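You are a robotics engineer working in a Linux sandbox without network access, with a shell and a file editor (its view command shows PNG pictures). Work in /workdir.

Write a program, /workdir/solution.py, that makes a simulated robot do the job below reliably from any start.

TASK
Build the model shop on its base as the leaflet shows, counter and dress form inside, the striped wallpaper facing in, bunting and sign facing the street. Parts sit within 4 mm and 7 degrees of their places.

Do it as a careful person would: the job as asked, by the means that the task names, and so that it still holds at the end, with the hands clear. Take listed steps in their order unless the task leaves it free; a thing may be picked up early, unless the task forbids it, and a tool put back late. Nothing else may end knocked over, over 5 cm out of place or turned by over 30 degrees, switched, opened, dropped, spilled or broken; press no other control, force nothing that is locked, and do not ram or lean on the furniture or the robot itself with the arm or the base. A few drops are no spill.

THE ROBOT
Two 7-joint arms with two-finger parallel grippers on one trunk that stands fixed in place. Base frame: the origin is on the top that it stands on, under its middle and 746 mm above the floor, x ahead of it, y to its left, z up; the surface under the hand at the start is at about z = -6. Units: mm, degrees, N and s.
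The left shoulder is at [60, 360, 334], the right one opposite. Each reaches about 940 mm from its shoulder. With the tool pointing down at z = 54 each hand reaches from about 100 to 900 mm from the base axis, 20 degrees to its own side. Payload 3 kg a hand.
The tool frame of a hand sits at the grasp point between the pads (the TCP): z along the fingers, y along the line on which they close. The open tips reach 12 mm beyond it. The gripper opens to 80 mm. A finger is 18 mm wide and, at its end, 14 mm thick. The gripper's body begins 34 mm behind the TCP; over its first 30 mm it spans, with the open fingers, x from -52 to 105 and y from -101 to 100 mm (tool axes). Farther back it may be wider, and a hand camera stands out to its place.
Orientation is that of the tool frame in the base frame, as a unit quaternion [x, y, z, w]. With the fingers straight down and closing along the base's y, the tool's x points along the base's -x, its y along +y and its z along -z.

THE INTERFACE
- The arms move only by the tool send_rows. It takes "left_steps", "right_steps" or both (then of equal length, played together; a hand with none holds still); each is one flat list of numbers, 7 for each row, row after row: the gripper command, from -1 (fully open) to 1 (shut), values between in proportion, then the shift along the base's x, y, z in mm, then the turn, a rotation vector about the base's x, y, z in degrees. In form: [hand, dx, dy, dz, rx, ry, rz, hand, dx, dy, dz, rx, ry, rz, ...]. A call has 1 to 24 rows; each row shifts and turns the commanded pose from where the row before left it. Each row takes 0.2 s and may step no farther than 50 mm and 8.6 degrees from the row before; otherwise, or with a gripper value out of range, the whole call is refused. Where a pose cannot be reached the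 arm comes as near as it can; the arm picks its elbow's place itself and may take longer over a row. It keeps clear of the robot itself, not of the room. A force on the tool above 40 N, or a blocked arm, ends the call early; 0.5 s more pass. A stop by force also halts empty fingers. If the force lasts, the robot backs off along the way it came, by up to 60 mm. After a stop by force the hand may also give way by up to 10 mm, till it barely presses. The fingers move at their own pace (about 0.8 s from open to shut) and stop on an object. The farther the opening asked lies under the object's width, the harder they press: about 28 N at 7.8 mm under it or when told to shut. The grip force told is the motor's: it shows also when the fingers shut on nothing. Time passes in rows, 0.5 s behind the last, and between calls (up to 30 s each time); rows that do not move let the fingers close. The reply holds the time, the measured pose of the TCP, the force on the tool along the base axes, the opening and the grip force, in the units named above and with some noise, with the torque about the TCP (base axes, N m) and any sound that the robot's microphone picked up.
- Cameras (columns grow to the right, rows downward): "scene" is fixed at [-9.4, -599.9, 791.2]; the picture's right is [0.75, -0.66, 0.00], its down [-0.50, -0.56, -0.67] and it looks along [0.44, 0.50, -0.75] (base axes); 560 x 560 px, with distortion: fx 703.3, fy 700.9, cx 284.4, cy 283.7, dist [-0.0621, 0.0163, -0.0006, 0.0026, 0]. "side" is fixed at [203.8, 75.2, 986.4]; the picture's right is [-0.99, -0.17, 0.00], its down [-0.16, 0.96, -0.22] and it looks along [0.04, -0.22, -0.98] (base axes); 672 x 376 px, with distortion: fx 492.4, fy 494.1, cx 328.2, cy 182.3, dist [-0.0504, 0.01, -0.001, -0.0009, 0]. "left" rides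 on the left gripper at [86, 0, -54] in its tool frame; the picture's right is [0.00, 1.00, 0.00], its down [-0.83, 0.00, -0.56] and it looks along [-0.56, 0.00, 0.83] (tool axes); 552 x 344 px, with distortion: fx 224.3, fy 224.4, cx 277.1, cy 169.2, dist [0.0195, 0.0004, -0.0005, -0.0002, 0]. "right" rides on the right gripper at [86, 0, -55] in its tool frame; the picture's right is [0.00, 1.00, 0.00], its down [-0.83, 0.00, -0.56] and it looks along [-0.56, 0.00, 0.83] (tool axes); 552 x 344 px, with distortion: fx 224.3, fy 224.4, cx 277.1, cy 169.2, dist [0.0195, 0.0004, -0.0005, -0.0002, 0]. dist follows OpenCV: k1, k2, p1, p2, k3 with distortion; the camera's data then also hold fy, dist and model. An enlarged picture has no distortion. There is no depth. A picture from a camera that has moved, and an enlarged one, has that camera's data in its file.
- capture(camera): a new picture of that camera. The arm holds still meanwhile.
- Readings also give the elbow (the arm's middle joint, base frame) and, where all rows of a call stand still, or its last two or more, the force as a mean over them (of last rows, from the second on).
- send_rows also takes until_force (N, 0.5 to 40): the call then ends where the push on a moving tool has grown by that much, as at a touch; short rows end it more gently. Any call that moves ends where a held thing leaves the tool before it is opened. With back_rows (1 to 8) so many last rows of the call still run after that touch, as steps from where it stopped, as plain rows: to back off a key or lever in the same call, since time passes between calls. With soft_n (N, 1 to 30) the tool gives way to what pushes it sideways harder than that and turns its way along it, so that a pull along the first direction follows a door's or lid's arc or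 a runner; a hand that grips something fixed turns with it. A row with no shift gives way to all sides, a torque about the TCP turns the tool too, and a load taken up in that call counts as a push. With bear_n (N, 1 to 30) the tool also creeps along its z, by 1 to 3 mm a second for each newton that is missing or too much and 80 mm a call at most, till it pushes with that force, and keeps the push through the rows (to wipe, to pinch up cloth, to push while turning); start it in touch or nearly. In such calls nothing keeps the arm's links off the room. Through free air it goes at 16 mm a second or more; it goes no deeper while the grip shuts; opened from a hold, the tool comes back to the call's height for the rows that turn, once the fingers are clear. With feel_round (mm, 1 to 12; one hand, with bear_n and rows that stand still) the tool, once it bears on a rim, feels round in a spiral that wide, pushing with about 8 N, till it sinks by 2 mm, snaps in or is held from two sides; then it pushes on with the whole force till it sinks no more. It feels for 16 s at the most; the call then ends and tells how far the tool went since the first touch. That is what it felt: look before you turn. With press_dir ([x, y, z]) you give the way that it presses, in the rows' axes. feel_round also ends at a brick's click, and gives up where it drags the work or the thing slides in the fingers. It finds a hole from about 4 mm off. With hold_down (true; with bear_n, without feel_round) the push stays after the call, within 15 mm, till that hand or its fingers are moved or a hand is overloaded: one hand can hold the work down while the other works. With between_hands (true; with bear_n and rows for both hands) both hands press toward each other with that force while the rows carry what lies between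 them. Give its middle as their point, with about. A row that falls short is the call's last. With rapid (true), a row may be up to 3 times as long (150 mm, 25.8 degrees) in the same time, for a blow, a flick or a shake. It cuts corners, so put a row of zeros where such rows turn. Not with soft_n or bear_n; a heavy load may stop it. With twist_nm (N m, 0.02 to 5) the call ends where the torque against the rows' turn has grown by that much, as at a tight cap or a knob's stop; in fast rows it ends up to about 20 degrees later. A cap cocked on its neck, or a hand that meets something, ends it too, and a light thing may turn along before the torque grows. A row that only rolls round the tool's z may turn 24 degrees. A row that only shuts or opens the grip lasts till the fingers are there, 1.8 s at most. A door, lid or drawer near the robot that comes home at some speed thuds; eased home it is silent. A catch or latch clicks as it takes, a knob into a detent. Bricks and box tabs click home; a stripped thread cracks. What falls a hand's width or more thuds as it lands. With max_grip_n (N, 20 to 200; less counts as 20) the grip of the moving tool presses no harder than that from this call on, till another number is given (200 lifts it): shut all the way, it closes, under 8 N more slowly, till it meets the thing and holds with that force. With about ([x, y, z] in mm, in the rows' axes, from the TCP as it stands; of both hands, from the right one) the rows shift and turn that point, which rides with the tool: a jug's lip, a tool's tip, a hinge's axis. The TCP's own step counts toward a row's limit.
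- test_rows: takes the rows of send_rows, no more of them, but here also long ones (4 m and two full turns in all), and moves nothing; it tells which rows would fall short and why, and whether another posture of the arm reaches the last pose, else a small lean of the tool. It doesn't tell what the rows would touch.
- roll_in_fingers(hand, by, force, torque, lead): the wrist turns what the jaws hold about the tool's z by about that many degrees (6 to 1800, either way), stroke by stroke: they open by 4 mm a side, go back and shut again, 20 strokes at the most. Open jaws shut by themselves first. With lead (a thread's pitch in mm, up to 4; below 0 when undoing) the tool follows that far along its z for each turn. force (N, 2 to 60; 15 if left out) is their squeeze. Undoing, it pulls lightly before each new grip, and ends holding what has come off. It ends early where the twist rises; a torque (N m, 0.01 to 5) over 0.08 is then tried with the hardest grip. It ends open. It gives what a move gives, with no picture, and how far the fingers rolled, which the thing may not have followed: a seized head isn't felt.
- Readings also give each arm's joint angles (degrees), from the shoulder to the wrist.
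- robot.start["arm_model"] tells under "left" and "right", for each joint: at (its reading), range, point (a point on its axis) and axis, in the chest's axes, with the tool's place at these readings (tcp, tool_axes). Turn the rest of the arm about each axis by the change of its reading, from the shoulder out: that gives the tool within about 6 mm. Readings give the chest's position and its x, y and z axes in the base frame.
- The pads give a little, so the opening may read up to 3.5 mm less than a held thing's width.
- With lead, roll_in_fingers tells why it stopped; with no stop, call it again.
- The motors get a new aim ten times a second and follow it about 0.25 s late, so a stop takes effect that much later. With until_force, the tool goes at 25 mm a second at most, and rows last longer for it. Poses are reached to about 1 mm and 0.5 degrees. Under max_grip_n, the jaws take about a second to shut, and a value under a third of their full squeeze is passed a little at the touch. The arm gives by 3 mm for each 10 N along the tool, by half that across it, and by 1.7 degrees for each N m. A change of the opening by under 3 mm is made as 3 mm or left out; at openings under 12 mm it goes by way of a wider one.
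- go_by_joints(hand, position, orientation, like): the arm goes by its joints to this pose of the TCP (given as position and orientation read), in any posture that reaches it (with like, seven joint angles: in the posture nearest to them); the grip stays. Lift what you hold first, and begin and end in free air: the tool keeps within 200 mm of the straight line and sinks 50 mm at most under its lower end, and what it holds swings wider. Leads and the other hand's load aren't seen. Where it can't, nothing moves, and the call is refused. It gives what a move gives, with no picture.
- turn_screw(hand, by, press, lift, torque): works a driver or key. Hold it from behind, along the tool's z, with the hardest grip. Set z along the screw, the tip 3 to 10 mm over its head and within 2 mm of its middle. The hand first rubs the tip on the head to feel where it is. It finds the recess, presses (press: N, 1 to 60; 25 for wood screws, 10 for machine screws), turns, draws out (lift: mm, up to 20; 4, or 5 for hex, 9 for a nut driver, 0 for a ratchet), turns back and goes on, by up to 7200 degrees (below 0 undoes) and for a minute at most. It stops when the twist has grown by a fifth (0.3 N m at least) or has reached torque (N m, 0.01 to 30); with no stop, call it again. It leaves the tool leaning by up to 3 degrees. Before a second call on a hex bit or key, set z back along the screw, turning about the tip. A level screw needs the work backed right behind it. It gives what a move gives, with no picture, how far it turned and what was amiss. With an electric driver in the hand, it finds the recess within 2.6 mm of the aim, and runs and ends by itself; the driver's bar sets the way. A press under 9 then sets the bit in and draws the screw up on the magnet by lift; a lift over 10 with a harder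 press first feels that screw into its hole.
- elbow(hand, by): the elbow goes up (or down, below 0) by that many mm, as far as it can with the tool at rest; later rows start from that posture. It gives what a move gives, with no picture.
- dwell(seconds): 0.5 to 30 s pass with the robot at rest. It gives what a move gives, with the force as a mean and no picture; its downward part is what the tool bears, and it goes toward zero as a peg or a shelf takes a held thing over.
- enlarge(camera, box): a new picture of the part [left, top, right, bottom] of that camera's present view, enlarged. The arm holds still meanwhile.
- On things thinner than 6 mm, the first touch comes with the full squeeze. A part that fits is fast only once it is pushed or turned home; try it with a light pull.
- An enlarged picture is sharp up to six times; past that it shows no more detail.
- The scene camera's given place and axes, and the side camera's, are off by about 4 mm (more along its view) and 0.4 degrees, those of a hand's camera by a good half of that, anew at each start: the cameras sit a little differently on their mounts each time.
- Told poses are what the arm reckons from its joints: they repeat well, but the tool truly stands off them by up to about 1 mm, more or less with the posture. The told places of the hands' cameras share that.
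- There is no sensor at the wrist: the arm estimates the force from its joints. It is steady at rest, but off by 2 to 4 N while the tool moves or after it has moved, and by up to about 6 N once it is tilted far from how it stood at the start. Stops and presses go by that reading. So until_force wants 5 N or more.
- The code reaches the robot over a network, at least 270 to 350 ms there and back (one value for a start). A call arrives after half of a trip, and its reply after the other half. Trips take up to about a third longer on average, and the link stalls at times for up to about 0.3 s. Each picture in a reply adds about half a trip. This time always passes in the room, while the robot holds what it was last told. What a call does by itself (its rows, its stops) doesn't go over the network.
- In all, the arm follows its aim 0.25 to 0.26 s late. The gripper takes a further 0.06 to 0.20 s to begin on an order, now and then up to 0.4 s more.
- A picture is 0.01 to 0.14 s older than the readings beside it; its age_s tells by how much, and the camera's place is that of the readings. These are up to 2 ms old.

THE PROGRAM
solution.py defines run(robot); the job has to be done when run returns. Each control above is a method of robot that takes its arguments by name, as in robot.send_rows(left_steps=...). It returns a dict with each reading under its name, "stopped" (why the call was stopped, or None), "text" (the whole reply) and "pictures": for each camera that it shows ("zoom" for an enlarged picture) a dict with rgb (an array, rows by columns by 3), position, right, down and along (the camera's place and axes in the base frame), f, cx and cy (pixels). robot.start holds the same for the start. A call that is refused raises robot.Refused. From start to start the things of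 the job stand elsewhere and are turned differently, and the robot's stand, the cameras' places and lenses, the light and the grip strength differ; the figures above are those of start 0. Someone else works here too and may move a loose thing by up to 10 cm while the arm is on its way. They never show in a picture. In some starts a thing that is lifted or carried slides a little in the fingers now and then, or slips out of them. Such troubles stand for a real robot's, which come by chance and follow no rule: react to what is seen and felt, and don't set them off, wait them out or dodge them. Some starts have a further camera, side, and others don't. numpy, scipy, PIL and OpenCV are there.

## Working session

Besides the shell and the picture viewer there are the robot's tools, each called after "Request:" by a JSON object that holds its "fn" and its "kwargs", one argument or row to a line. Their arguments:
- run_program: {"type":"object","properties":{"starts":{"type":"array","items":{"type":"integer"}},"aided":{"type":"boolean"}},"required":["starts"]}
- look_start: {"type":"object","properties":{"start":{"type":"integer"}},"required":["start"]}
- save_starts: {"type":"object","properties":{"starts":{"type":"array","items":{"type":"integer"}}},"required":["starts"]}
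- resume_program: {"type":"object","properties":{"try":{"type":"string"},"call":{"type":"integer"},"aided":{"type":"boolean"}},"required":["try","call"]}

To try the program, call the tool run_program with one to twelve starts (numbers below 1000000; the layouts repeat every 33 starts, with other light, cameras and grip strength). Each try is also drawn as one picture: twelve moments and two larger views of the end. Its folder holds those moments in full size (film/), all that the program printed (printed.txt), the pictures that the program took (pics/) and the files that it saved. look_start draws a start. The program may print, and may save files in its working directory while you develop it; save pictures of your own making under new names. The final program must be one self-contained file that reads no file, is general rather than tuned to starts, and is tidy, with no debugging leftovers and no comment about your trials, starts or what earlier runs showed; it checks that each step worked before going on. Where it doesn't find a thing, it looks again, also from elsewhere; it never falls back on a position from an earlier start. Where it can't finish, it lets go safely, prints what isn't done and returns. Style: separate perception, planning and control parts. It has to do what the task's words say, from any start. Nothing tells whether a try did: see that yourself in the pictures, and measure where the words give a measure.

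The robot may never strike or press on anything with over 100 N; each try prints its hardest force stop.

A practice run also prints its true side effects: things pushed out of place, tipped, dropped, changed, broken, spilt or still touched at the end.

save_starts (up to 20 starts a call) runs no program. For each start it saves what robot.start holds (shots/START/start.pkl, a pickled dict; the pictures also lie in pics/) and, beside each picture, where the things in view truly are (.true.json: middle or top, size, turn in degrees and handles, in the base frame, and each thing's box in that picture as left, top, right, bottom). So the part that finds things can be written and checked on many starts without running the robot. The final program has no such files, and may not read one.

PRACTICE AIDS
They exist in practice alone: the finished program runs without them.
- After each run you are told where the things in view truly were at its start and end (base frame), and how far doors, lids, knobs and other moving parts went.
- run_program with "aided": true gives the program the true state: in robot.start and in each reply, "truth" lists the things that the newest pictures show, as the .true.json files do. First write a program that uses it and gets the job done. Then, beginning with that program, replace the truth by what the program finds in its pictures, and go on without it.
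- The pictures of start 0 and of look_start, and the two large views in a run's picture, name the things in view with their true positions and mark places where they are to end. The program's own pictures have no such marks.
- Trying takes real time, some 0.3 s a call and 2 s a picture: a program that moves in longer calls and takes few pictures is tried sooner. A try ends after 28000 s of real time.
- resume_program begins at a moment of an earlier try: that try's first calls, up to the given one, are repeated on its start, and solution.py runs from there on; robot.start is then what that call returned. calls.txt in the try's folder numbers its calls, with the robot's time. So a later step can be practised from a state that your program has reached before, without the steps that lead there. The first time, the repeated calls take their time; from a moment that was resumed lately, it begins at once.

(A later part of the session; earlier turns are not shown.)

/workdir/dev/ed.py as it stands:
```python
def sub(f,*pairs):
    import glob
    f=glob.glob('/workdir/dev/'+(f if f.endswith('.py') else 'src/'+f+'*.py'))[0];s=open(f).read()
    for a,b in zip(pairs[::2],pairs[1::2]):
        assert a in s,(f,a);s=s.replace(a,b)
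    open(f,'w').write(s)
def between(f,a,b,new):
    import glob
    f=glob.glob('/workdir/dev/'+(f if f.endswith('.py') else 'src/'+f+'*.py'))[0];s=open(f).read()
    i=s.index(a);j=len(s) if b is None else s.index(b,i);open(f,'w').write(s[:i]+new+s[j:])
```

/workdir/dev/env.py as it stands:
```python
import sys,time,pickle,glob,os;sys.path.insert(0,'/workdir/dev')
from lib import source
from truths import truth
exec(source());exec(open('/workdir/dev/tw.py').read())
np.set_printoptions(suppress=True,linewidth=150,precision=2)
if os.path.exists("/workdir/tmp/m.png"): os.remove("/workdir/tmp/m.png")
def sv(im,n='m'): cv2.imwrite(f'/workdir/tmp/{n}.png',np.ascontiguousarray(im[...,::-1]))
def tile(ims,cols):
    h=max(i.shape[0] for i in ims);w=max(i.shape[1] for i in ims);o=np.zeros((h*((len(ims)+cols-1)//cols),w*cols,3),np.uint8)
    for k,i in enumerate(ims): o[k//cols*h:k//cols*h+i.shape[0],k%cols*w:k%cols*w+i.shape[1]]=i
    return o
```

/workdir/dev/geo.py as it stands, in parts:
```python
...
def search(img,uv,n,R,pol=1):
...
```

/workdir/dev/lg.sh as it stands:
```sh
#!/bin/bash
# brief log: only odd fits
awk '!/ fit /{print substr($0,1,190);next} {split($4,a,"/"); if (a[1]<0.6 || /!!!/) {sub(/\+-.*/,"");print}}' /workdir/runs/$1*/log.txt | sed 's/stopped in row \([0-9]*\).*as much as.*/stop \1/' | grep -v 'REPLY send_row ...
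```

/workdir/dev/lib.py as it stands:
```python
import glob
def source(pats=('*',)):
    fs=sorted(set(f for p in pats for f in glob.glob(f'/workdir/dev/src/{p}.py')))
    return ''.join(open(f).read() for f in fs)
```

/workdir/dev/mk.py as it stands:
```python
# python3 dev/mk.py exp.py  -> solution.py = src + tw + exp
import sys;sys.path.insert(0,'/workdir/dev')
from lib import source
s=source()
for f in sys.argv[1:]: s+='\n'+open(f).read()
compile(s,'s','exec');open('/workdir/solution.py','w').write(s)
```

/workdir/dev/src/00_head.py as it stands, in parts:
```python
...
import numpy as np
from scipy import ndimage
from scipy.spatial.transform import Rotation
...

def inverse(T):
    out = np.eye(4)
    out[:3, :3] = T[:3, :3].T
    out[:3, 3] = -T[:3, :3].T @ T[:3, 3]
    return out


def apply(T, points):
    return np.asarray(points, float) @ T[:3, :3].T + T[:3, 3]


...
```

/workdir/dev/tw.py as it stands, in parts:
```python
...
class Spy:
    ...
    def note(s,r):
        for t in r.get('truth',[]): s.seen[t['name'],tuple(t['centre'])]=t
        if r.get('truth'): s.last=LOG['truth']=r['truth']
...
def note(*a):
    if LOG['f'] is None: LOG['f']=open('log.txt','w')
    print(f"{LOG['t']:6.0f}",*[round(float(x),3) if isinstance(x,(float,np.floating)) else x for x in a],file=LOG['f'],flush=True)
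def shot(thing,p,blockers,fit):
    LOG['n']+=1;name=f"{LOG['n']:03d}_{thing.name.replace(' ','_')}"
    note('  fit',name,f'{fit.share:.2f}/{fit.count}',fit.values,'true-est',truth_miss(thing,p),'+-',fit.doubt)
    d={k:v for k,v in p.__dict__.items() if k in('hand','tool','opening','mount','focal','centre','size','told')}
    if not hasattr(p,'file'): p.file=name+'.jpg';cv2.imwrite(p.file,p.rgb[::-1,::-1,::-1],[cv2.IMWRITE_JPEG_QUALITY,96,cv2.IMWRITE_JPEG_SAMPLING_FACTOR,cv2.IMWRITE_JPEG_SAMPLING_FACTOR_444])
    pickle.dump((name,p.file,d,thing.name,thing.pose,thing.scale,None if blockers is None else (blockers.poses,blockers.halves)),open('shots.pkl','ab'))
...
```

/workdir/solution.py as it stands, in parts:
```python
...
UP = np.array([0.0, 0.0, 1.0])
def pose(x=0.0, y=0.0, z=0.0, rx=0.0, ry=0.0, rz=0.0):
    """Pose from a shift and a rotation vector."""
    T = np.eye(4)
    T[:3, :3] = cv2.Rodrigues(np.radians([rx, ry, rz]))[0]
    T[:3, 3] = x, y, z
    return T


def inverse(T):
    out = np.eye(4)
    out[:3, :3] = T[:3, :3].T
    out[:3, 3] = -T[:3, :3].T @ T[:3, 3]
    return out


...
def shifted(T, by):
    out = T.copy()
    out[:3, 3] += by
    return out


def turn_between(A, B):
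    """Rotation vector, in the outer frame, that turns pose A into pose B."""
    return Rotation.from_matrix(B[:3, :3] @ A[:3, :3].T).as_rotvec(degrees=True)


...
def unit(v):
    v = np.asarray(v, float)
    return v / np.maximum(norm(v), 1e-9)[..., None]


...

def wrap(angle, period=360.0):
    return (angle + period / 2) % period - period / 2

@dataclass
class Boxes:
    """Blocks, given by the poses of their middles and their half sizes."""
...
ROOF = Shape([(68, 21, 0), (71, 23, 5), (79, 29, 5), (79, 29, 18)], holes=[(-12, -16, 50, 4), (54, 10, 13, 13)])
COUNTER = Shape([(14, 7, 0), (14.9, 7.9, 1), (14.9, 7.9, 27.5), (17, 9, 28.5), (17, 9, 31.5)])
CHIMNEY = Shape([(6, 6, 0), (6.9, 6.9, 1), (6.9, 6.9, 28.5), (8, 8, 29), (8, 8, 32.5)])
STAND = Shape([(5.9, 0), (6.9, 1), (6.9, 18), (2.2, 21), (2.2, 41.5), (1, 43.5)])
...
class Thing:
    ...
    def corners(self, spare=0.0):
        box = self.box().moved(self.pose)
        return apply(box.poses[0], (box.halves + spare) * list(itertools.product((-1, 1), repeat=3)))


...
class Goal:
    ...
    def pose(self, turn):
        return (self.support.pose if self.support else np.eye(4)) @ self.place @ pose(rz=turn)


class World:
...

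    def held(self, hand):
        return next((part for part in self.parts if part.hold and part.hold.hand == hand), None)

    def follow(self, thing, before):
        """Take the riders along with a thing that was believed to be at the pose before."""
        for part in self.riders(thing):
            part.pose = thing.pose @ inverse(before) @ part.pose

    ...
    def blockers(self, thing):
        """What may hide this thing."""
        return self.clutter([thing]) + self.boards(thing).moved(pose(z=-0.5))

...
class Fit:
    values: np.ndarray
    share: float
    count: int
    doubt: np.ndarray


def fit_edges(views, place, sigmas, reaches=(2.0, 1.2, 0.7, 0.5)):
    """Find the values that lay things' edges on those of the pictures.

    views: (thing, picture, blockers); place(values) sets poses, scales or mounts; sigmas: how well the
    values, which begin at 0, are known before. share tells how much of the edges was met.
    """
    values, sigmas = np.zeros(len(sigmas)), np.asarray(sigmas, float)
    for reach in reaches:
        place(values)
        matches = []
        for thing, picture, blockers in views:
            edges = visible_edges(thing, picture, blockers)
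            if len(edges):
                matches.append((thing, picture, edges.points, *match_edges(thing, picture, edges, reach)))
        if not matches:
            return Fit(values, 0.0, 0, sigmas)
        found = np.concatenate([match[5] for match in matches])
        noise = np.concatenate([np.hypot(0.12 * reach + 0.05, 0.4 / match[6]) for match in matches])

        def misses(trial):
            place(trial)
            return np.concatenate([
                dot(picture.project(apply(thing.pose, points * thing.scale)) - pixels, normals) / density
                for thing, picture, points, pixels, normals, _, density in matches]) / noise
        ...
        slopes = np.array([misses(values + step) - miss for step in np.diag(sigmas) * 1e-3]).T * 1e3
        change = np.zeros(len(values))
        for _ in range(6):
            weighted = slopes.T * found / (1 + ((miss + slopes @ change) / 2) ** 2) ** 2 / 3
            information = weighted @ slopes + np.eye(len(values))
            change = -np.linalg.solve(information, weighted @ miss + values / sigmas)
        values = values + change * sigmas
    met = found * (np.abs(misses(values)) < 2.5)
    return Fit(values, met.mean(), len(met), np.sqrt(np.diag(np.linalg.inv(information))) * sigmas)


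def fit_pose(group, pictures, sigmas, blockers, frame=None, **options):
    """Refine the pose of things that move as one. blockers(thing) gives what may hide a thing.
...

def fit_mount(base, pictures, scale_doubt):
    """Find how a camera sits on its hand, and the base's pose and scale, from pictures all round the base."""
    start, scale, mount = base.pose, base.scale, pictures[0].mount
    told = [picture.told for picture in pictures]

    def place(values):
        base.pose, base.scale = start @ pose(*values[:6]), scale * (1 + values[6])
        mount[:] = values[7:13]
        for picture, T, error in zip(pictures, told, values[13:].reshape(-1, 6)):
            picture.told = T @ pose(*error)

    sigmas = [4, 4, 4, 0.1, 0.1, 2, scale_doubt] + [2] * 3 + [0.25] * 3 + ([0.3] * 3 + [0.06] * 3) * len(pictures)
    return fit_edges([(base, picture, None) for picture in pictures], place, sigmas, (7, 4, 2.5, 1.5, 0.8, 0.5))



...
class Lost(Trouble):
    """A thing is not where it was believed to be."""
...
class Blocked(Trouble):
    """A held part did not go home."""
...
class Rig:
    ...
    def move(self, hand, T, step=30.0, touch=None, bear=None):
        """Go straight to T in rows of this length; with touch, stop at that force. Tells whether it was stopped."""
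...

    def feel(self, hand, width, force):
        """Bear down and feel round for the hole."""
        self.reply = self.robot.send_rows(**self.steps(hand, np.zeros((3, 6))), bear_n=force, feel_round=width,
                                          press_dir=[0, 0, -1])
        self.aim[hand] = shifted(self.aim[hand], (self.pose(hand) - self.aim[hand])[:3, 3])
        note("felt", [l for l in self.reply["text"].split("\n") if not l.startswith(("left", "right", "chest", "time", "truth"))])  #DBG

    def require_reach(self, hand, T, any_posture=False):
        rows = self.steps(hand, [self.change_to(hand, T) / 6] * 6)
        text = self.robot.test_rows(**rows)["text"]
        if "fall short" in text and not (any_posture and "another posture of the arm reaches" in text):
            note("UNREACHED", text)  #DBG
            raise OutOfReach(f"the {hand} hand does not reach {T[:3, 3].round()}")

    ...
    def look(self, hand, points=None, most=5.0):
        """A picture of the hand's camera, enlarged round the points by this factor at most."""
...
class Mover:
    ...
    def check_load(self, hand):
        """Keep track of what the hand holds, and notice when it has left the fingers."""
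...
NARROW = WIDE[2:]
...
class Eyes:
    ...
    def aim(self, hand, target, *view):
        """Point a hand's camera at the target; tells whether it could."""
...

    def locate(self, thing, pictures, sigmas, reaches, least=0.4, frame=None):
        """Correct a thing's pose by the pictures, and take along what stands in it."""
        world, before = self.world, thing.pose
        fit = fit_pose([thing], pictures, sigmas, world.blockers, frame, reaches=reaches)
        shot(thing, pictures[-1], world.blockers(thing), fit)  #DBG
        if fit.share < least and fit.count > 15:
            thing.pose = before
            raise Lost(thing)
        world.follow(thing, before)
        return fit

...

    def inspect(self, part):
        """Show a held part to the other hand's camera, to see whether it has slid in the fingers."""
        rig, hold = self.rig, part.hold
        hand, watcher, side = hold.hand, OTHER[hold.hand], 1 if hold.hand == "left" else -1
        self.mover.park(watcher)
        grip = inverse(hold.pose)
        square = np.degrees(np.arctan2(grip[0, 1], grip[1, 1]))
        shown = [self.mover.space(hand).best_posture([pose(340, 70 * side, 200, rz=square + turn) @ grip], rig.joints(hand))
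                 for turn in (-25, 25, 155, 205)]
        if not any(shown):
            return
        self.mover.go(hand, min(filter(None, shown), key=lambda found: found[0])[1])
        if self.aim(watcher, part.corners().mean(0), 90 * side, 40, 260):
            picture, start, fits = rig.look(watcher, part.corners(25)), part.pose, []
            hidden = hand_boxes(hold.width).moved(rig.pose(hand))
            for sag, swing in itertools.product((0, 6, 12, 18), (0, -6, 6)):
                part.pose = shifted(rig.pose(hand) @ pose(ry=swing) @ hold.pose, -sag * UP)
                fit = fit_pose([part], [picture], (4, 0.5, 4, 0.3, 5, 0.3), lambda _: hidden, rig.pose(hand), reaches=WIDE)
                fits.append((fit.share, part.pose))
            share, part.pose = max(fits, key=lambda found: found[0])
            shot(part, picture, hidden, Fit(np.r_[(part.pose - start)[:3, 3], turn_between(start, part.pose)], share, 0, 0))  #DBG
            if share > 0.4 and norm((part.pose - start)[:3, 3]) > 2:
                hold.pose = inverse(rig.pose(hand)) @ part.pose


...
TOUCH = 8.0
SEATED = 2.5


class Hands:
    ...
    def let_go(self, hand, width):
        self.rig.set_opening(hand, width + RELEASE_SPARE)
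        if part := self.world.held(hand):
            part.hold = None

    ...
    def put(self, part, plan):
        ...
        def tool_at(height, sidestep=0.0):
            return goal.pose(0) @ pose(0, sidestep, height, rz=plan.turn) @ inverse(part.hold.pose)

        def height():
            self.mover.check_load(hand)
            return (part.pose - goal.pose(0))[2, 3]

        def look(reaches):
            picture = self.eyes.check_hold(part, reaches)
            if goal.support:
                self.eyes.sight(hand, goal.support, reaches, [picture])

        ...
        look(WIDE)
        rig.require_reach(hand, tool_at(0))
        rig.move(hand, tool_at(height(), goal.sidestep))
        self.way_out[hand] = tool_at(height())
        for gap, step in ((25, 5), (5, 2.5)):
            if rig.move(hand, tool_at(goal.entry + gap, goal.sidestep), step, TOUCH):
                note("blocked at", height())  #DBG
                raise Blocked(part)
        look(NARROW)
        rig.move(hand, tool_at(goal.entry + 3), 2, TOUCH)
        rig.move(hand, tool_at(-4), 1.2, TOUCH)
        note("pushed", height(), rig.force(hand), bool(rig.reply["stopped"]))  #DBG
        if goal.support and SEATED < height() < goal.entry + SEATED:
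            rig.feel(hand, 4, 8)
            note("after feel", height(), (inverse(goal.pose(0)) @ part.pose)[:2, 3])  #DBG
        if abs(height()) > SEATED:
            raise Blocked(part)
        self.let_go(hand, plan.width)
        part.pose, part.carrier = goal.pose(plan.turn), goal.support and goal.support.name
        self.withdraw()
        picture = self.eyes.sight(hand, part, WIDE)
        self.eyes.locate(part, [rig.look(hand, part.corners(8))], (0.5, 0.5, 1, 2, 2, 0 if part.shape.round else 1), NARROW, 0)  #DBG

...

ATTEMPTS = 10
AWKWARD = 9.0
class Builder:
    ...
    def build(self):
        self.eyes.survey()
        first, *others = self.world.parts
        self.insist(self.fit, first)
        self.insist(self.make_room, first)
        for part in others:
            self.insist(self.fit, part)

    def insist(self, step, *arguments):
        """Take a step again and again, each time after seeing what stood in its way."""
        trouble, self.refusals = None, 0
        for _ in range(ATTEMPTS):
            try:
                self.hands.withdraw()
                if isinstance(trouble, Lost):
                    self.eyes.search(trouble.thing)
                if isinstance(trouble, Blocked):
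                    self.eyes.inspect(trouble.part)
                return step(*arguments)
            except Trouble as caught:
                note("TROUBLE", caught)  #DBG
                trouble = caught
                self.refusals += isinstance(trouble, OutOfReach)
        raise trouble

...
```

```bash
cd /workdir; bash dev/lg.sh 021 | cut -c1-170 | head -130
```

```text
    29 calibrated left 0.982 1.085 [-1.15 -1.58 -0.58 -0.13 -0.08  0.12]
    66 GO off 10.39 None [  35.   -2.   32.  159.   23.   45. -102.] [25.0, -2.5, 42.0, 159.0, 24.1, 45.0, -102.3]
    68 calibrated right 0.998 1.085 [ 1.23  1.92 -1.51 -0.21 -0.26 -0.12]
    68 ==== counter left 2.29 lean -12.0 to base
    86   fit 002_counter 0.43/140 [-0.   -0.03 -0.17  0.07 -0.01  0.02] true-est [-33.4  39.1   0.4] tilt 0 !!! tool [-13.3  49.6  -3.3] 
    88 TROUBLE the counter is not where it was
    94 SEARCH counter was [ 338.32 -101.15   -8.48] is [305.0, -61.0, 9.0] 145.0 0 [-8.0, 26.0]
    94 ==== counter left 0.941 lean 0.0 to base
   114 shut 18.7 19.535 [0.9 1.1 1.2]
   120 sags [0.88 0.51 0.21 0.27 0.26]
   130 sags [0.98 0.39 0.32 0.19 0.16]
   134 pushed 9.416 [2.  1.9 0.7] True
   152 felt ['the left tool went since the first touch: [-2.2, -1.8, -2.2]']
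   152 after feel -1.486 [1.41 2.25]
   158 ==== stand left 1.573 lean 0.0 to base
   175 shut 14.2 15.194 [-0.4  0.2 -0.2]
   183 sags [0.79 0.71 0.27 0.2  0.21]
   193 sags [0.71 0.39 0.26 0.3  0.21]
   197 pushed 8.905 [0.3 0.7 0.8] True
   215 felt ['the left tool went since the first touch: [0.1, -1.4, -1.9]']
   215 after feel -2.092 [-1.07  1.25]
   221 ==== dress form left 1.919 lean 12.0 to stand
   239 shut 17.3 19.535 [0.  1.1 0. ]
   247 sags [0.79 0.73 0.26 0.21 0.15]
   256 sags [0.84 0.28 0.13 0.2  0.15]
   262 pushed -0.573 [0.2 0.5 5.3] False
   268 ==== long wall left 1.18 lean 0.0 to base
   283 shut 4.3 4.341 [-0.1  0.6  0.4]
   292 sags [0.71]
   302 sags [0.71]
   306 pushed 7.81 [-0.7 -0.3  2. ] True
   309   REPLY send_rows ['the left tool went since the first touch: [0.7, -0.6, -7.0]', 'stopped in row 3 (left hand): it sank and bears again, or is held from two sides
   309 felt ['the left tool went since the first touch: [0.7, -0.6, -7.0]', 'stopped in row 3 (left hand): it sank and bears again, or is held from two sides; the command
   309 after feel 0.32 [1.94 0.29]
   315 ==== left wall left 1.442 lean 0.0 to base
   317 REFUSED go_by_joints {'hand': 'right', 'position': [248.5, -722.3, 380.6], 'like': [-41.0, -28.0, -19.0, 138.0, -9.0, 69.0, -9.0], 'orientation': [0.4, 0.9, 0.0, 0
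   319 REFUSED go_by_joints {'hand': 'right', 'position': [248.5, -722.3, 380.6], 'like': [-41.0, -28.0, -19.0, 138.0, -9.0, 69.0, -9.0], 'orientation': [0.4, 0.9, 0.0, 0
   319 REFUSED go_by_joints {'hand': 'right', 'position': [248.5, -722.3, 380.6], 'like': [-41.0, -28.0, -19.0, 138.0, -9.0, 69.0, -9.0], 'orientation': [0.4, 0.9, 0.0, 0
   319 REFUSED go_by_joints {'hand': 'right', 'position': [222.2, -736.2, 383.1], 'like': [-51.0, -27.2, -13.8, 137.8, -6.6, 68.8, -15.7], 'orientation': [0.4, 0.9, 0.0, 
   338 shut 4.3 4.341 [0.3 0.1 1.7]
   347 sags [0.98]
   357 sags [0.99]
   363 pushed 0.111 [ 1.5 -0.1  1.7] True
   369 ==== right wall left 1.252 lean 0.0 to base
   386 shut 4.3 4.341 [0.6 0.1 1.2]
   392 sags [0.84]
   402 sags [0.85]
   408 pushed 0.003 [1.  0.  0.5] True
   413 ==== window left 1.897 lean 0.0 to base
   428 shut 4.3 4.341 [ 1.3 -0.4  0.7]
   435 sags [0.85]
   445 sags [0.77]
   450 pushed 8.68 [ 0.6  0.9 -1.3] True
   467 felt ['the left tool went since the first touch: [-0.6, -1.7, -3.9]']
   467 after feel 4.478 [-0.31  3.34]
   467 TROUBLE the window does not go home
   478 ==== window left 0.376 lean 3.407 to base
   485 sags [0.83]
   496 sags [0.8]
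   501 pushed 0.056 [1.8 0.3 2.4] True
   507 ==== gate left 0.894 lean 0.0 to base
   522 shut 4.3 4.341 [1.1 0.1 0.3]
   528 sags [0.92]
   538 sags [0.9]
   544 pushed 0.183 [2.  1.3 1.2] True
   550 ==== roof left 2.227 lean 0.0 to base
   564 shut 62.6 62.947 [ 1.3 -0.2  0.8]
   570 sags [0.98 0.92 0.41 0.15 0.26]
   577 sags [0.98 0.92 0.11 0.17 0.19]
   582 pushed 0.358 [0.5 0.5 0.9] True
   587 ==== chimney left 1.106 lean 0.0 to roof
   602 shut 16.8 17.365 [0.9 1.1 1.8]
   610 sags [0.75 0.56 0.27 0.41 0.22]
   610   fit 093_roof 0.56/109 [-0.97 -0.28  1.57  0.07  0.02  0.72] true-est [-1.2  0.4 -3.2] tilt 0 !!! tool [-1.1 -0.2  3.2] 
   616 sags [0.74 0.34 0.4  0.36 0.44]
   616   fit 095_roof 0.26/76 [-0.72 -1.12  0.55 -0.    0.01  1.91] true-est [-2.1 -0.5 -2.9] tilt 0 !!! tool [-2.   0.8  2.9] 
   616 TROUBLE the roof is not where it was
   629 SEARCH roof was [ 149.32 -125.56   80.79] is [148.0, -125.0, 87.0] 170.0 0 [77.0, 97.0]
   629 ==== chimney left 0.661 lean 0.622 to roof
   639 sags [0.79 0.65 0.47 0.37 0.21]
   639   fit 097_roof 0.55/82 [ 2.62  2.8  -0.62 -0.01  0.03 -1.58] true-est [ 1.8  2.5 -1.8] tilt 0 !!! tool [ 1.5 -2.8  1.7] 
   645 sags [0.83 0.32 0.25 0.17 0.31]
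   645   fit 099_roof 0.17/70 [ 0.07 -0.03  0.07  0.    0.   -0.29] true-est [1.8 2.5 0.1] tilt 0 !!! tool [ 1.3 -2.8 -0.1] 
   645 TROUBLE the roof is not where it was
   658 SEARCH roof was [ 146.34 -127.73   80.18] is [148.0, -125.0, 87.0] 170.0 0 [77.0, 97.0]
   658 ==== chimney left 2.445 lean 0.954 to roof
   675 REFUSED go_by_joints {'hand': 'left', 'position': [190.4, -7.7, 215.5], 'like': [13.9, 37.3, 77.1, 124.0, -46.9, 109.9, -133.3], 'orientation': [0.7, -0.5, -0.0, -
   675 TROUBLE there is no free way for the left arm
   675 ==== chimney left 0.377 lean 0.954 to None
   678 sags [0.73 0.67 0.19 0.27 0.34]
   688 sags [0.68 0.17 0.31 0.1  0.28]
   692 pushed -0.498 [0.7 0.3 1.2] True
   698 ==== chimney left 2.244 lean 12.0 to roof
   713 shut 16.8 17.365 [0.  0.4 0.3]
   725 sags [0.86 0.32 0.26 0.23 0.25]
   725   fit 108_roof 0.32/34 [-1.02 -0.13 -0.82  0.01  0.02  0.41] true-est [0.7 2.6 0.9] tilt 0 
   725 TROUBLE the roof is not where it was
   728 REFUSED go_by_joints {'hand': 'left', 'position': [39.8, -126.0, 333.4], 'like': [-10.3, 48.1, 100.5, 128.9, -6.5, 62.5, -38.2], 'orientation': [0.9, 0.3, -0.3, -0
   737 GO off 27.345 None [  3.  84. 143. 132. -92. 151.  62.] [-22.8, 64.8, 141.9, 133.0, -76.9, 123.4, 58.8]
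   752 SEARCH roof was [ 146.34 -127.73   80.18] is [148.0, -125.0, 87.0] 170.0 0 [77.0, 97.0]
   752 ==== chimney left 0.363 lean 11.504 to None
   761 sags [0.8  0.6  0.21 0.14 0.12]
   772 sags [0.61 0.2  0.09 0.11 0.21]
   776 pushed -0.065 [1.3 1.2 0.8] True
   782 ==== chimney left 2.188 lean 12.0 to roof
   797 shut 16.8 17.365 [2.  0.4 1.2]
   810 sags [0.87 0.46 0.52 0.31 0.19]
   810   fit 117_roof 0.38/34 [-0.83 -0.07 -1.01  0.01  0.03  0.37] true-est [0.9 2.6 1. ] tilt 0 
   810 TROUBLE the roof is not where it was
   824 SEARCH roof was [ 146.34 -127.73   80.18] is [148.0, -125.0, 87.0] 170.0 0 [77.0, 97.0]
   824 ==== chimney left 0.363 lean 12.875 to None
   832 sags [0.68 0.65 0.15 0.09 0.14]
   844 sags [0.69 0.46 0.1  0.2  0.29]
   848 pushed 0.05 [0.9 0.3 0.9] True
   854 ==== chimney left 2.183 lean 12.0 to roof
   869 shut 16.8 17.365 [1.8 1.  1.1]
   878 REFUSED go_by_joints {'hand': 'left', 'position': [-16.8, -17.3, 536.8], 'like': [3.1, 84.0, 144.8, 138.6, -66.3, 91.7, -93.1], 'orientation': [0.8, -0.5, 0.1, 0.3
   881 REFUSED go_by_joints {'hand': 'left', 'position': [129.6, -44.9, 493.8], 'like': [-1.1, 49.9, 131.8, 126.4, -75.8, 129.5, -29.6], 'orientation': [0.9, 0.2, 0.4, 0.
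   886 sags [0.82 0.31 0.31 0.16 0.11]
   886   fit 126_roof 0.35/34 [-0.93 -0.02 -0.88  0.01  0.03  0.25] true-est [0.8 2.7 0.9] tilt 0 
   886 TROUBLE the roof is not where it was
   889 REFUSED go_by_joints {'hand': 'left', 'position': [40.3, -122.5, 336.5], 'like': [-10.4, 49.7, 100.9, 128.7, -7.8, 63.8, -37.7], 'orientation': [0.9, 0.3, -0.3, -0
   898 GO off 27.173 None [  3.  84. 144. 132. -94. 152.  62.] [-22.7, 65.3, 142.3, 132.9, -78.0, 124.9, 60.0]
   914 SEARCH roof was [ 146.34 -127.73   80.18] is [148.0, -125.0, 87.0] 170.0 0 [77.0, 97.0]
   914 ==== chimney left 0.364 lean 12.48 to None
   922 sags [0.69 0.52 0.24 0.34 0.25]
   932 sags [0.57 0.27 0.25 0.28 0.24]
   932   fit 128_chimney 0.57/46 [ 0.14  0.17 -0.34  0.1   0.84 -0.16] true-est [-0.1  1.   0.2] tilt 2 
   936 pushed -0.032 [1.8 0.5 0.6] True
   943   fit 129_chimney 0.55/56 [ 0.47  0.54 -0.63  0.01  0.03 -0.39] true-est [0.4 0.4 0.3] tilt 0 
```

```bash
cd /workdir && cat dev/show.py; grep -n "fit 08[0-9]\|fit 09[0-5]" runs/021_start4/log.txt | cut -c1-200; python3 dev/show.py runs/021_start4 82 91 92+93 94+95
```

```text
exec(open('/workdir/dev/env.py').read())
S=shots(glob.glob('/workdir/runs/'+sys.argv[1]+'*')[0]);ims=[]
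for a in sys.argv[2:]:
    ks=list(map(int,a.split('+')));p=S[ks[0]][1]
    im=draw([S[ks[0]][0]],p,S[ks[0]][2]).copy()
    for k in ks[1:]:
        o=draw([S[k][0]],p,S[k][2]);m=(o!=draw([],p)).any(-1);im[m]=o[m]
    cv2.putText(im,a+' '+S[ks[0]][0].name,(4,14),0,.5,(255,0,255),1,cv2.LINE_AA);ims.append(im)
sv(tile(ims,3 if len(ims)>4 or len(ims)==3 else 2))
154:   555   fit 080_roof 0.91/116 [-0.22 -0.33 -0.29  0.01  0.05 -0.3 ] true-est [-0.4 -0.1  0.5] tilt 0 +- [0.09 0.07 0.23 0.15 0.12 0.07]
155:   558   fit 081_roof 0.95/244 [ 0.04 -0.04  0.17  0.02  0.06 -0.02] true-est [-0.4 -0.2  0.4] tilt 0 +- [0.05 0.05 0.1  0.14 0.08 0.04]
156:   560   fit 082_roof 1.00/218 [ 0.12 -0.05  0.18  0.05 -0.1  -0.02] true-est [-0.3 -0.3  0.2] tilt 0 +- [0.04 0.04 0.06 0.12 0.06 0.04]
159:   570   fit 083_roof 0.98/99 [-0.04 -0.04 -0.12 -0.03 -0.14 -0.03] true-est [ 0.4 -0.3 -0.7] tilt 1 +- [0.05 0.06 0.07 0.21 0.08 0.06]
160:   570   fit 084_base 1.00/8 [ 0.    0.05 -0.13  0.01 -0.   -0.08] true-est [ 0.1  0.5 -0.4] tilt 0 +- [3.   2.34 0.97 0.15 0.15 1.51]
162:   577   fit 085_roof 0.98/99 [-0.   -0.01  0.   -0.03  0.    0.  ] true-est [-0.  -0.1 -0.2] tilt 0 +- [0.05 0.06 0.07 0.21 0.08 0.06]
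163:   577   fit 086_base 1.00/7 [ 0.   -0.14 -0.12  0.   -0.    0.11] true-est [ 0.   0.3 -0.3] tilt 0 +- [3.   2.33 0.94 0.15 0.15 1.51]
166:   587   fit 087_roof 1.00/116 [ 0.25  0.69  0.76  0.06  0.05 -0.07] true-est [-0.2  0.5 -0.8] tilt 0 +- [0.07 0.06 0.14 0.14 0.1  0.06]
167:   587   fit 088_roof 0.94/128 [-0.15  0.2   1.17  0.58  0.77  0.1 ] true-est [-0.2  0.5 -1.9] tilt 0 +- [0.06 0.12 0.16 0.46 0.15 0.07]
169:   592   fit 089_chimney 0.65/56 [ 0.47 -0.35 -1.16 -0.11  0.02  0.22] true-est [0.2 0.5 0.5] tilt 0 +- [0.1  0.28 0.67 0.13 0.14 0.52]
170:   595   fit 090_chimney 0.68/112 [-0.25 -0.01  0.42 -0.17  0.08  0.32] true-est [0.2 0.3 0.1] tilt 0 +- [0.09 0.12 0.19 0.12 0.13 0.43]
171:   598   fit 091_chimney 0.75/114 [-0.15 -0.18  0.06  0.03  0.14 -0.01] true-est [0.4 0.2 0. ] tilt 0 +- [0.09 0.15 0.14 0.13 0.13 0.39]
174:   610   fit 092_chimney 0.75/50 [-0.42  0.2   0.24 -0.13  0.55 -0.04] true-est [2.  0.4 0.4] tilt 2 +- [0.37 0.08 0.25 0.23 0.32 0.42]
175:   610   fit 093_roof 0.56/109 [-0.97 -0.28  1.57  0.07  0.02  0.72] true-est [-1.2  0.4 -3.2] tilt 0 !!! tool [-1.1 -0.2  3.2] +- [0.2  0.1  0.31 0.14 0.13 0.12]
177:   616   fit 094_chimney 0.74/50 [ 0.03  0.02  0.01 -0.02  0.1  -0.03] true-est [ 0.9 -0.1  1.2] tilt 1 +- [0.37 0.09 0.25 0.23 0.32 0.42]
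178:   616   fit 095_roof 0.26/76 [-0.72 -1.12  0.55 -0.    0.01  1.91] true-est [-2.1 -0.5 -2.9] tilt 0 !!! tool [-2.   0.8  2.9] +- [0.27 0.13 0.4  0.15 0.15 0.19]Traceback (most recent call last):
  File "/workdir/dev/show.py", line 2, in <module>
    S=shots(glob.glob('/workdir/runs/'+sys.argv[1]+'*')[0]);ims=[]
            ~~~~~~~~~~~~~~~~~~~~~~~~~~~~~~~~~~~~~~~~~~~^^^
IndexError: list index out of range
```

View /workdir/tmp/m.png

```text
The path /workdir/tmp/m.png does not exist. Please provide a valid path.
```

```bash
cd /workdir && python3 dev/show.py 021 82 91 92+93 94+95
```

```text
(no output)
```

View /workdir/tmp/m.png

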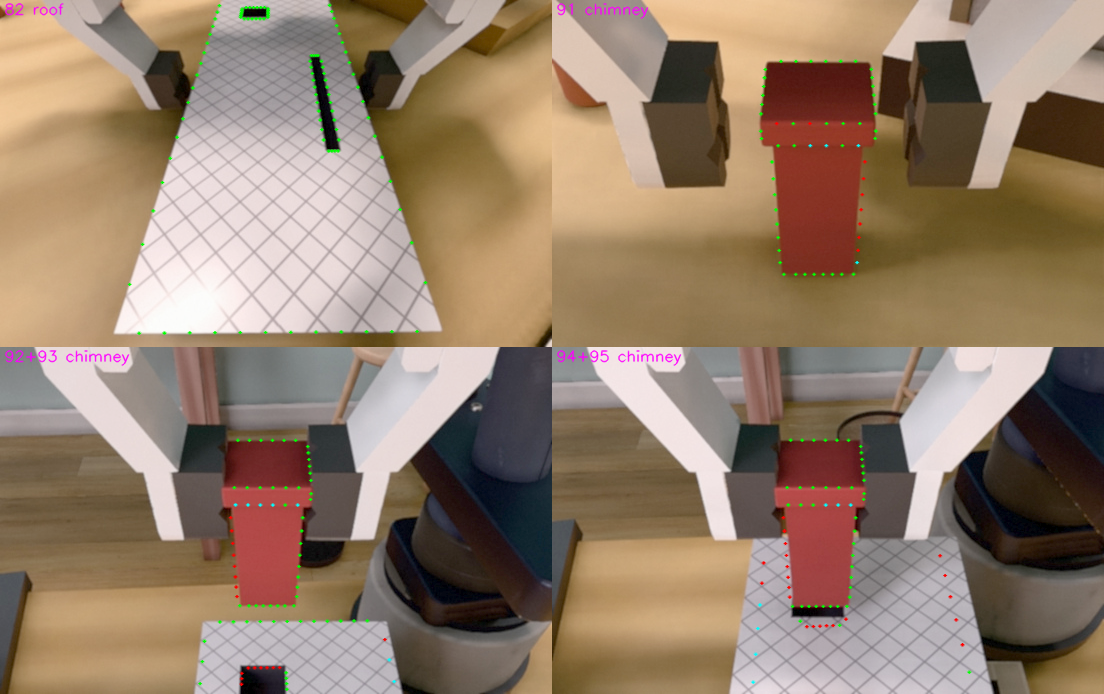

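```bash
cd /workdir && python3 dev/show.py 021 93 95 99 108
```

```text
(no output)
```

View /workdir/tmp/m.png

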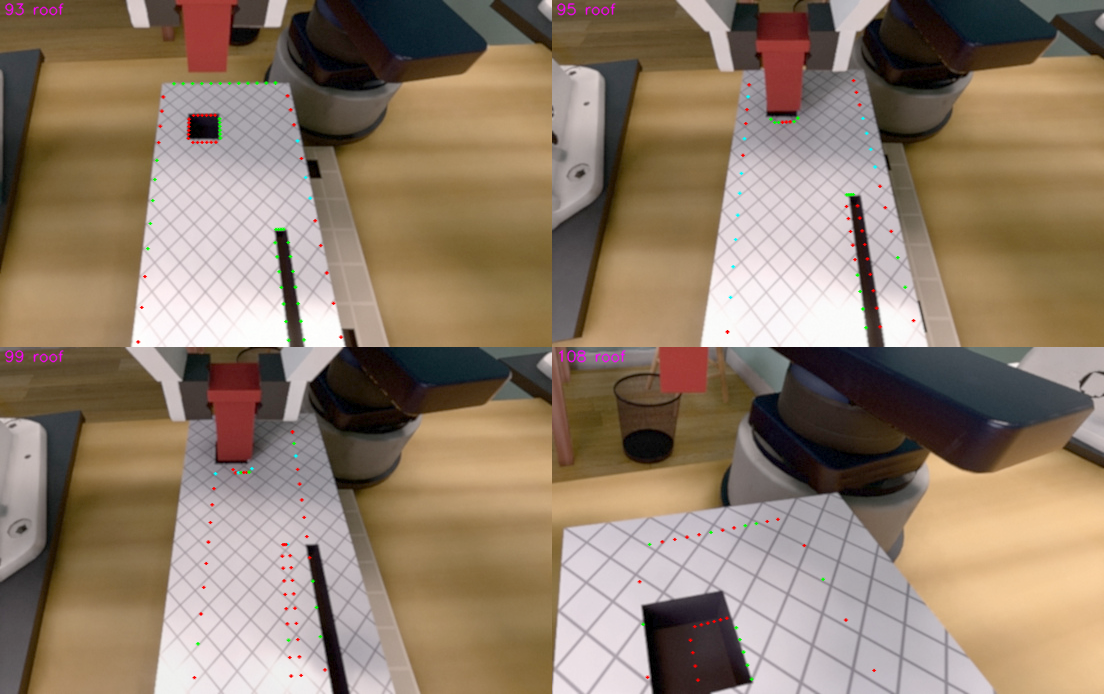

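```bash
cd /workdir && python3 - <<'E'
import sys;sys.path.insert(0,'dev')
from ed import *
between('00','def inverse','def apply','')
sub('00','from scipy import ndimage','from numpy.linalg import inv as inverse\nfrom scipy import ndimage')
E
grep -B3 "pushed" runs/021_start4/log.txt | grep "fit\|pushed" | head -33 | cut -c1-190; python3 dev/show.py 021 8+9 17+18 35+36 62+63
```

```text
   130   fit 008_counter 0.98/54 [-0.09 -0.   -0.03  0.12  0.45 -0.01] true-est [-0.2  0.1  0.3] tilt 0 +- [0.23 0.08 0.17 0.22 0.19 0.28]
   130   fit 009_base 0.99/377 [-0.13 -0.21  0.19  0.08  0.03 -0.  ] true-est [ 0.2  0.5 -0.1] tilt 0 +- [0.04 0.04 0.04 0.05 0.03 0.03]
   134 pushed 9.416 [2.  1.9 0.7] True
   193   fit 017_stand 0.71/94 [ 0.09  0.02 -0.01  0.03 -0.38 -0.  ] true-est [-0.1 -0.3 -0.5] tilt 1 +- [0.44 0.05 0.26 0.15 0.7  0.  ]
   193   fit 018_base 0.99/232 [ 0.2  -0.3   0.43  0.04  0.01  0.02] true-est [-0.3  0.3 -0.7] tilt 0 +- [0.05 0.03 0.05 0.07 0.05 0.03]
   197 pushed 8.905 [0.3 0.7 0.8] True
   256   fit 026_dress_form 0.84/116 [ 0.05  0.04 -0.03  0.05 -0.03 -0.  ] true-est [-1.2  0.   0.1] tilt 1 +- [0.24 0.06 0.17 0.17 0.35 0.  ]
   256   fit 027_base 1.00/269 [ 0.19 -0.18  0.28  0.    0.04  0.06] true-est [ 0.3  0.2 -0.2] tilt 0 +- [0.09 0.05 0.09 0.08 0.06 0.04]
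   262 pushed -0.573 [0.2 0.5 5.3] False
   302   fit 035_long_wall 0.71/57 [ 0.    0.01 -0.   -0.05  0.    0.04] true-est [ 0.7  0.2 -0.6] tilt 0 +- [0.   0.08 0.   0.15 0.   0.09]
   302   fit 036_base 0.99/372 [ 0.05 -0.36  0.06  0.    0.02 -0.  ] true-est [ 0.2  0.1 -0.1] tilt 0 +- [0.04 0.05 0.11 0.1  0.05 0.04]
   306 pushed 7.81 [-0.7 -0.3  2. ] True
   357   fit 044_left_wall 0.99/32 [ 0.  0.  0.  0.  0. -0.] true-est [-0.1  0.3 -0.1] tilt 0 +- [0.   0.07 0.   0.27 0.   0.2 ]
   357   fit 045_base 0.99/180 [-0.1  -0.22  0.04 -0.03 -0.02 -0.01] true-est [ 0.4  0.  -0.1] tilt 0 +- [0.05 0.08 0.15 0.11 0.08 0.05]
   363 pushed 0.111 [ 1.5 -0.1  1.7] True
   402   fit 053_right_wall 0.85/55 [ 0.    0.01  0.   -0.06 -0.   -0.1 ] true-est [-0.4  1.4  0.1] tilt 0 +- [0.   0.06 0.   0.14 0.   0.19]
   402   fit 054_base 1.00/219 [-0.03 -0.1  -0.05  0.06  0.05 -0.01] true-est [-0.1  0.5 -0.3] tilt 0 +- [0.05 0.04 0.08 0.11 0.08 0.04]
   408 pushed 0.003 [1.  0.  0.5] True
   445   fit 062_window 0.77/52 [ 0.   -0.02  0.   -0.01 -0.   -0.03] true-est [ 0.9  0.5 -0.6] tilt 0 +- [0.   0.05 0.   0.14 0.   0.15]
   445   fit 063_base 0.99/174 [ 0.17  0.01  0.3  -0.01 -0.01  0.02] true-est [ 0.2  0.4 -0.5] tilt 0 +- [0.08 0.05 0.17 0.13 0.09 0.05]
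   450 pushed 8.68 [ 0.6  0.9 -1.3] True
   496   fit 067_window 0.80/51 [ 0.    0.01 -0.    0.27  0.    0.27] true-est [-0.   0.  -0.6] tilt 1 +- [0.   0.05 0.   0.15 0.   0.16]
   496   fit 068_base 0.97/176 [ 0.26 -0.38 -0.02 -0.03 -0.01 -0.01] true-est [ 0.1  0.3 -0.4] tilt 0 +- [0.08 0.05 0.17 0.13 0.08 0.05]
   501 pushed 0.056 [1.8 0.3 2.4] True
   538   fit 076_gate 0.90/59 [ 0.   -0.02  0.    0.01  0.    0.02] true-est [-0.   0.1  0.1] tilt 0 +- [0.   0.06 0.   0.12 0.   0.15]
   538   fit 077_base 0.93/210 [ 0.34 -0.38 -0.14  0.   -0.02 -0.  ] true-est [ 0.1  0.2 -0.2] tilt 0 +- [0.06 0.06 0.15 0.12 0.1  0.05]
   544 pushed 0.183 [2.  1.3 1.2] True
   577   fit 085_roof 0.98/99 [-0.   -0.01  0.   -0.03  0.    0.  ] true-est [-0.  -0.1 -0.2] tilt 0 +- [0.05 0.06 0.07 0.21 0.08 0.06]
   577   fit 086_base 1.00/7 [ 0.   -0.14 -0.12  0.   -0.    0.11] true-est [ 0.   0.3 -0.3] tilt 0 +- [3.   2.33 0.94 0.15 0.15 1.51]
   582 pushed 0.358 [0.5 0.5 0.9] True
   688   fit 101_chimney 0.68/50 [-0.39 -0.    0.17  0.06  0.51 -0.08] true-est [1.2 0.9 0.2] tilt 0 +- [0.37 0.1  0.25 0.24 0.32 0.45]
   692 pushed -0.498 [0.7 0.3 1.2] True
   772   fit 110_chimney 0.61/46 [ 0.58  0.01 -0.23  0.01 -1.    0.09] true-est [-0.3  1.1  0.8] tilt 0 +- [0.39 0.09 0.24 0.24 0.57 0.43]
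```

View /workdir/tmp/m.png

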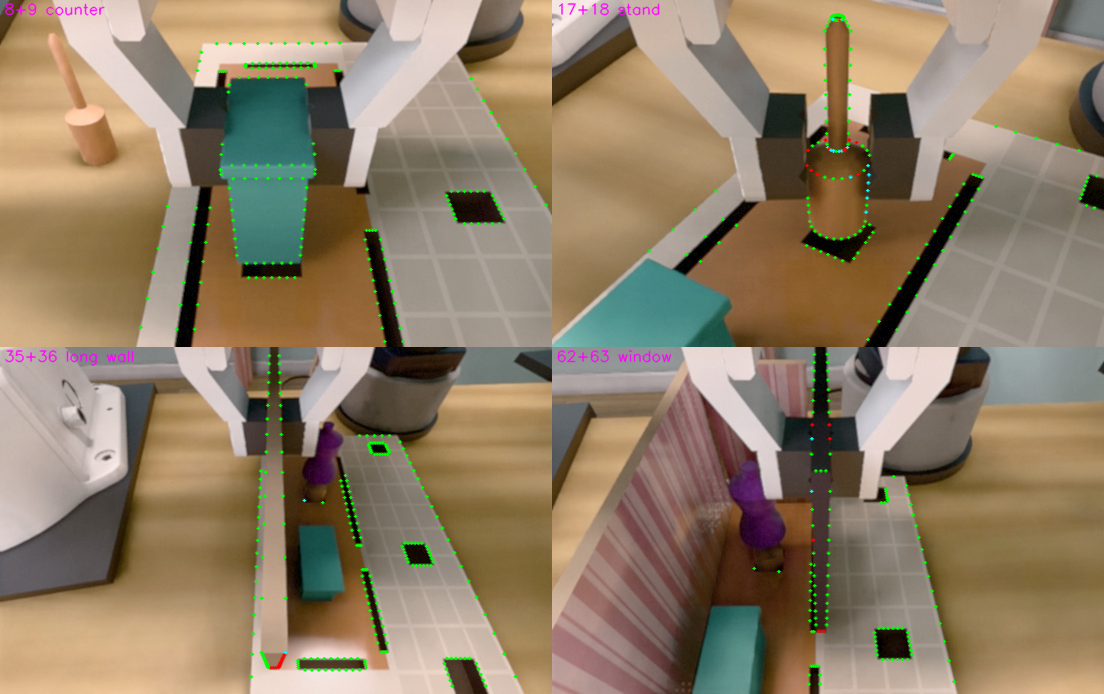

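```bash
cd /workdir && grep REFUSED runs/021_start4/log.txt | sed 's/.*} //' | cut -c1-200 | sort | uniq -c; cat > tmp/p.py <<'E'
import sys;sys.path.insert(0,'/workdir/dev')
from ed import *
sub('10','[(6, 6, 0), (6.9, 6.9, 1), (6.9, 6.9, 28.5), (8, 8, 29), (8, 8, 32.5)]','[(5.5, 5.5, 0), (6.4, 6.4, 1), (6.4, 6.4, 28.5), (8, 8, 29), (8, 8, 32.5)]')
sub('32','''    values: np.ndarray
    share: float
    count: int
    doubt: np.ndarray
''','''    """met tells, for each view and each point on its edges, whether the picture has an edge there."""
    values: np.ndarray
    met: list

    @property
    def share(self):
        return np.concatenate(self.met).mean() if self.met else 0.0

    @property
    def worst_share(self):
        return min((met.mean() for met in self.met if len(met) > 20), default=1.0)
''',''' are known before. share tells how much of the edges was met.''',' are known before.','Fit(values, 0.0, 0, sigmas)','Fit(values, [])',
'return Fit(values, met.mean(), len(met), np.sqrt(np.diag(np.linalg.inv(information))) * sigmas)','return Fit(values, np.split(met, np.cumsum([len(match[5]) for match in matches])[:-1]))')
sub('tw.py',"{fit.share:.2f}/{fit.count}","{fit.worst_share:.2f}/{sum(map(len,fit.met))}",",'+-',fit.doubt","")
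between('70','    def locate(','    def inspect(','''    def locate(self, thing, pictures, reaches):
        """Correct the place and turn of a standing thing by the pictures, and take along what stands in it."""
        world, before = self.world, thing.pose
        fit = fit_standing(thing, pictures, world.blockers, reaches)
        shot(thing, pictures[-1], world.blockers(thing), fit)  #DBG
        if fit.worst_share < 0.4:
            thing.pose = before
            raise Lost(thing)
        thing.pose = slid(before, *fit.values[[0, 1, 5]])
        world.follow(thing, before)

    def sight(self, hand, thing, reaches, earlier=()):
        """Correct the pose of a thing in a hand's view, by way of the board that it stands in."""
        board = self.world.board_under(thing)
        picture = self.rig.look(hand, board.corners(6))
        self.locate(board, [*earlier, picture], reaches)
        return picture

    def check_hold(self, part, reaches):
        """See how a part sits in the fingers. A panel shows its edge alone, which tells little along its face."""
        hold, shape = part.hold, part.shape
        self.mover.check_load(hold.hand)
        picture = self.rig.look(hold.hand, part.corners(12))
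        sigmas = (0, 0.4, 0, 0.3, 0, 0.5) if shape.flat else (1.5, 0.4, 0.8, 0.3, 2, 0 if shape.round else 0.5)
        found = []
        for sag in (0,) if shape.flat else (0, 3, 6, 9, 12):
            part.pose = shifted(picture.tool @ hold.pose, -sag * UP)
            fit = fit_pose([part], [picture], sigmas, self.world.blockers, picture.tool, reaches=reaches)
            found.append((fit.share - 0.06 * (sag > 0), part.pose))
            found[-1] += (fit,)  #DBG
        part.pose = max(found, key=first)[1]
        shot(part, picture, self.world.blockers(part), max(found, key=first)[2])  #DBG
        if max(found, key=first) is not found[0]: note("SAG", np.array([f[0] for f in found]))  #DBG
        hold.pose = inverse(picture.tool) @ part.pose
        return picture

''')
sub('70','key=lambda found: found[0]','key=first','share, 0, 0))','[np.full(30, share)]))')
sub('00','def wrap(','''def first(items):
    return items[0]


def wrap(''','''def turn_between''','''def slid(T, x, y, turn):
    """The pose after a shift and a turn on the level."""
    return pose(*(T[:3, 3] + (x, y, 0)), rz=turn) @ shifted(T, -T[:3, 3])


def turn_between''','''period / 2

@dataclass''','''period / 2


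@dataclass''')
sub('32','def fit_mount','''def fit_standing(thing, pictures, blockers, reaches):
    """Refine the pose of a thing that rests on a level; height and tilt take up the arm's own errors."""
    spins = thing.shape.round and abs(thing.pose[2, 2]) > 0.9
    return fit_pose([thing], pictures, (3, 3, 0.8, 0.1, 0.1, 0 if spins else 3), blockers,
                    pose(*thing.pose[:3, 3]), reaches=reaches)


def fit_mount''')
sub('20','    def held(','''    def board_under(self, thing):
        """The base, rack or roof that a thing stands in, or else the thing itself."""
        while isinstance(thing, Part) and thing.carrier and thing.shape is not ROOF:
            thing = self.things[thing.carrier]
        return thing

    def held(''')
between('60','    def feel(','    def require_reach','')
between('75','        look(NARROW)','        self.let_go(hand, plan.width)\n        part.pose','''        along = unit(np.cross(UP, rig.aim[hand][:3, 1]))
        for nudge in NUDGES:
            rig.move(hand, tool_at(goal.entry + 5, goal.sidestep * (height() > goal.entry + 3)), 2.5)
            look(NARROW)
            rig.move(hand, shifted(tool_at(goal.entry + 3), nudge * along), 2, TOUCH)
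            for force in (TOUCH, FIRM):
                if height() > SEATED:
                    rig.move(hand, shifted(tool_at(-5), nudge * along), 1.2, force)
                    note("pushed", nudge, force, height(), rig.force(hand), bool(rig.reply["stopped"]), (inverse(goal.pose(0)) @ part.pose)[:2, 3])  #DBG
            if height() < SEATED:
                break
        if abs(height()) > SEATED:
            raise Blocked(part)
''')
sub('75','SEATED = 2.5\n','FIRM = 14.0\nSEATED = 2.5\n# Offsets, along the camera\'s view, at which a part tries for its hole.\nNUDGES = (0, 0, 0.8, -0.8, 1.6, -1.6)\n')
sub('80','''                    self.eyes.inspect(trouble.part)
''','''                    if trouble.part.shape.flat:
                        self.eyes.inspect(trouble.part)
                    self.eyes.search(self.world.base)
''','first, *others','counter, *others','self.fit, first','self.fit, counter','self.make_room, first','self.make_room, counter')
E
python3 tmp/p.py; python3 dev/mk.py dev/tw.py dev/e_truth.py && sed -i 's/^ATTEMPTS = 10/ATTEMPTS = 4/' solution.py
```

```text
     14 it found no way there; nothing moved
```

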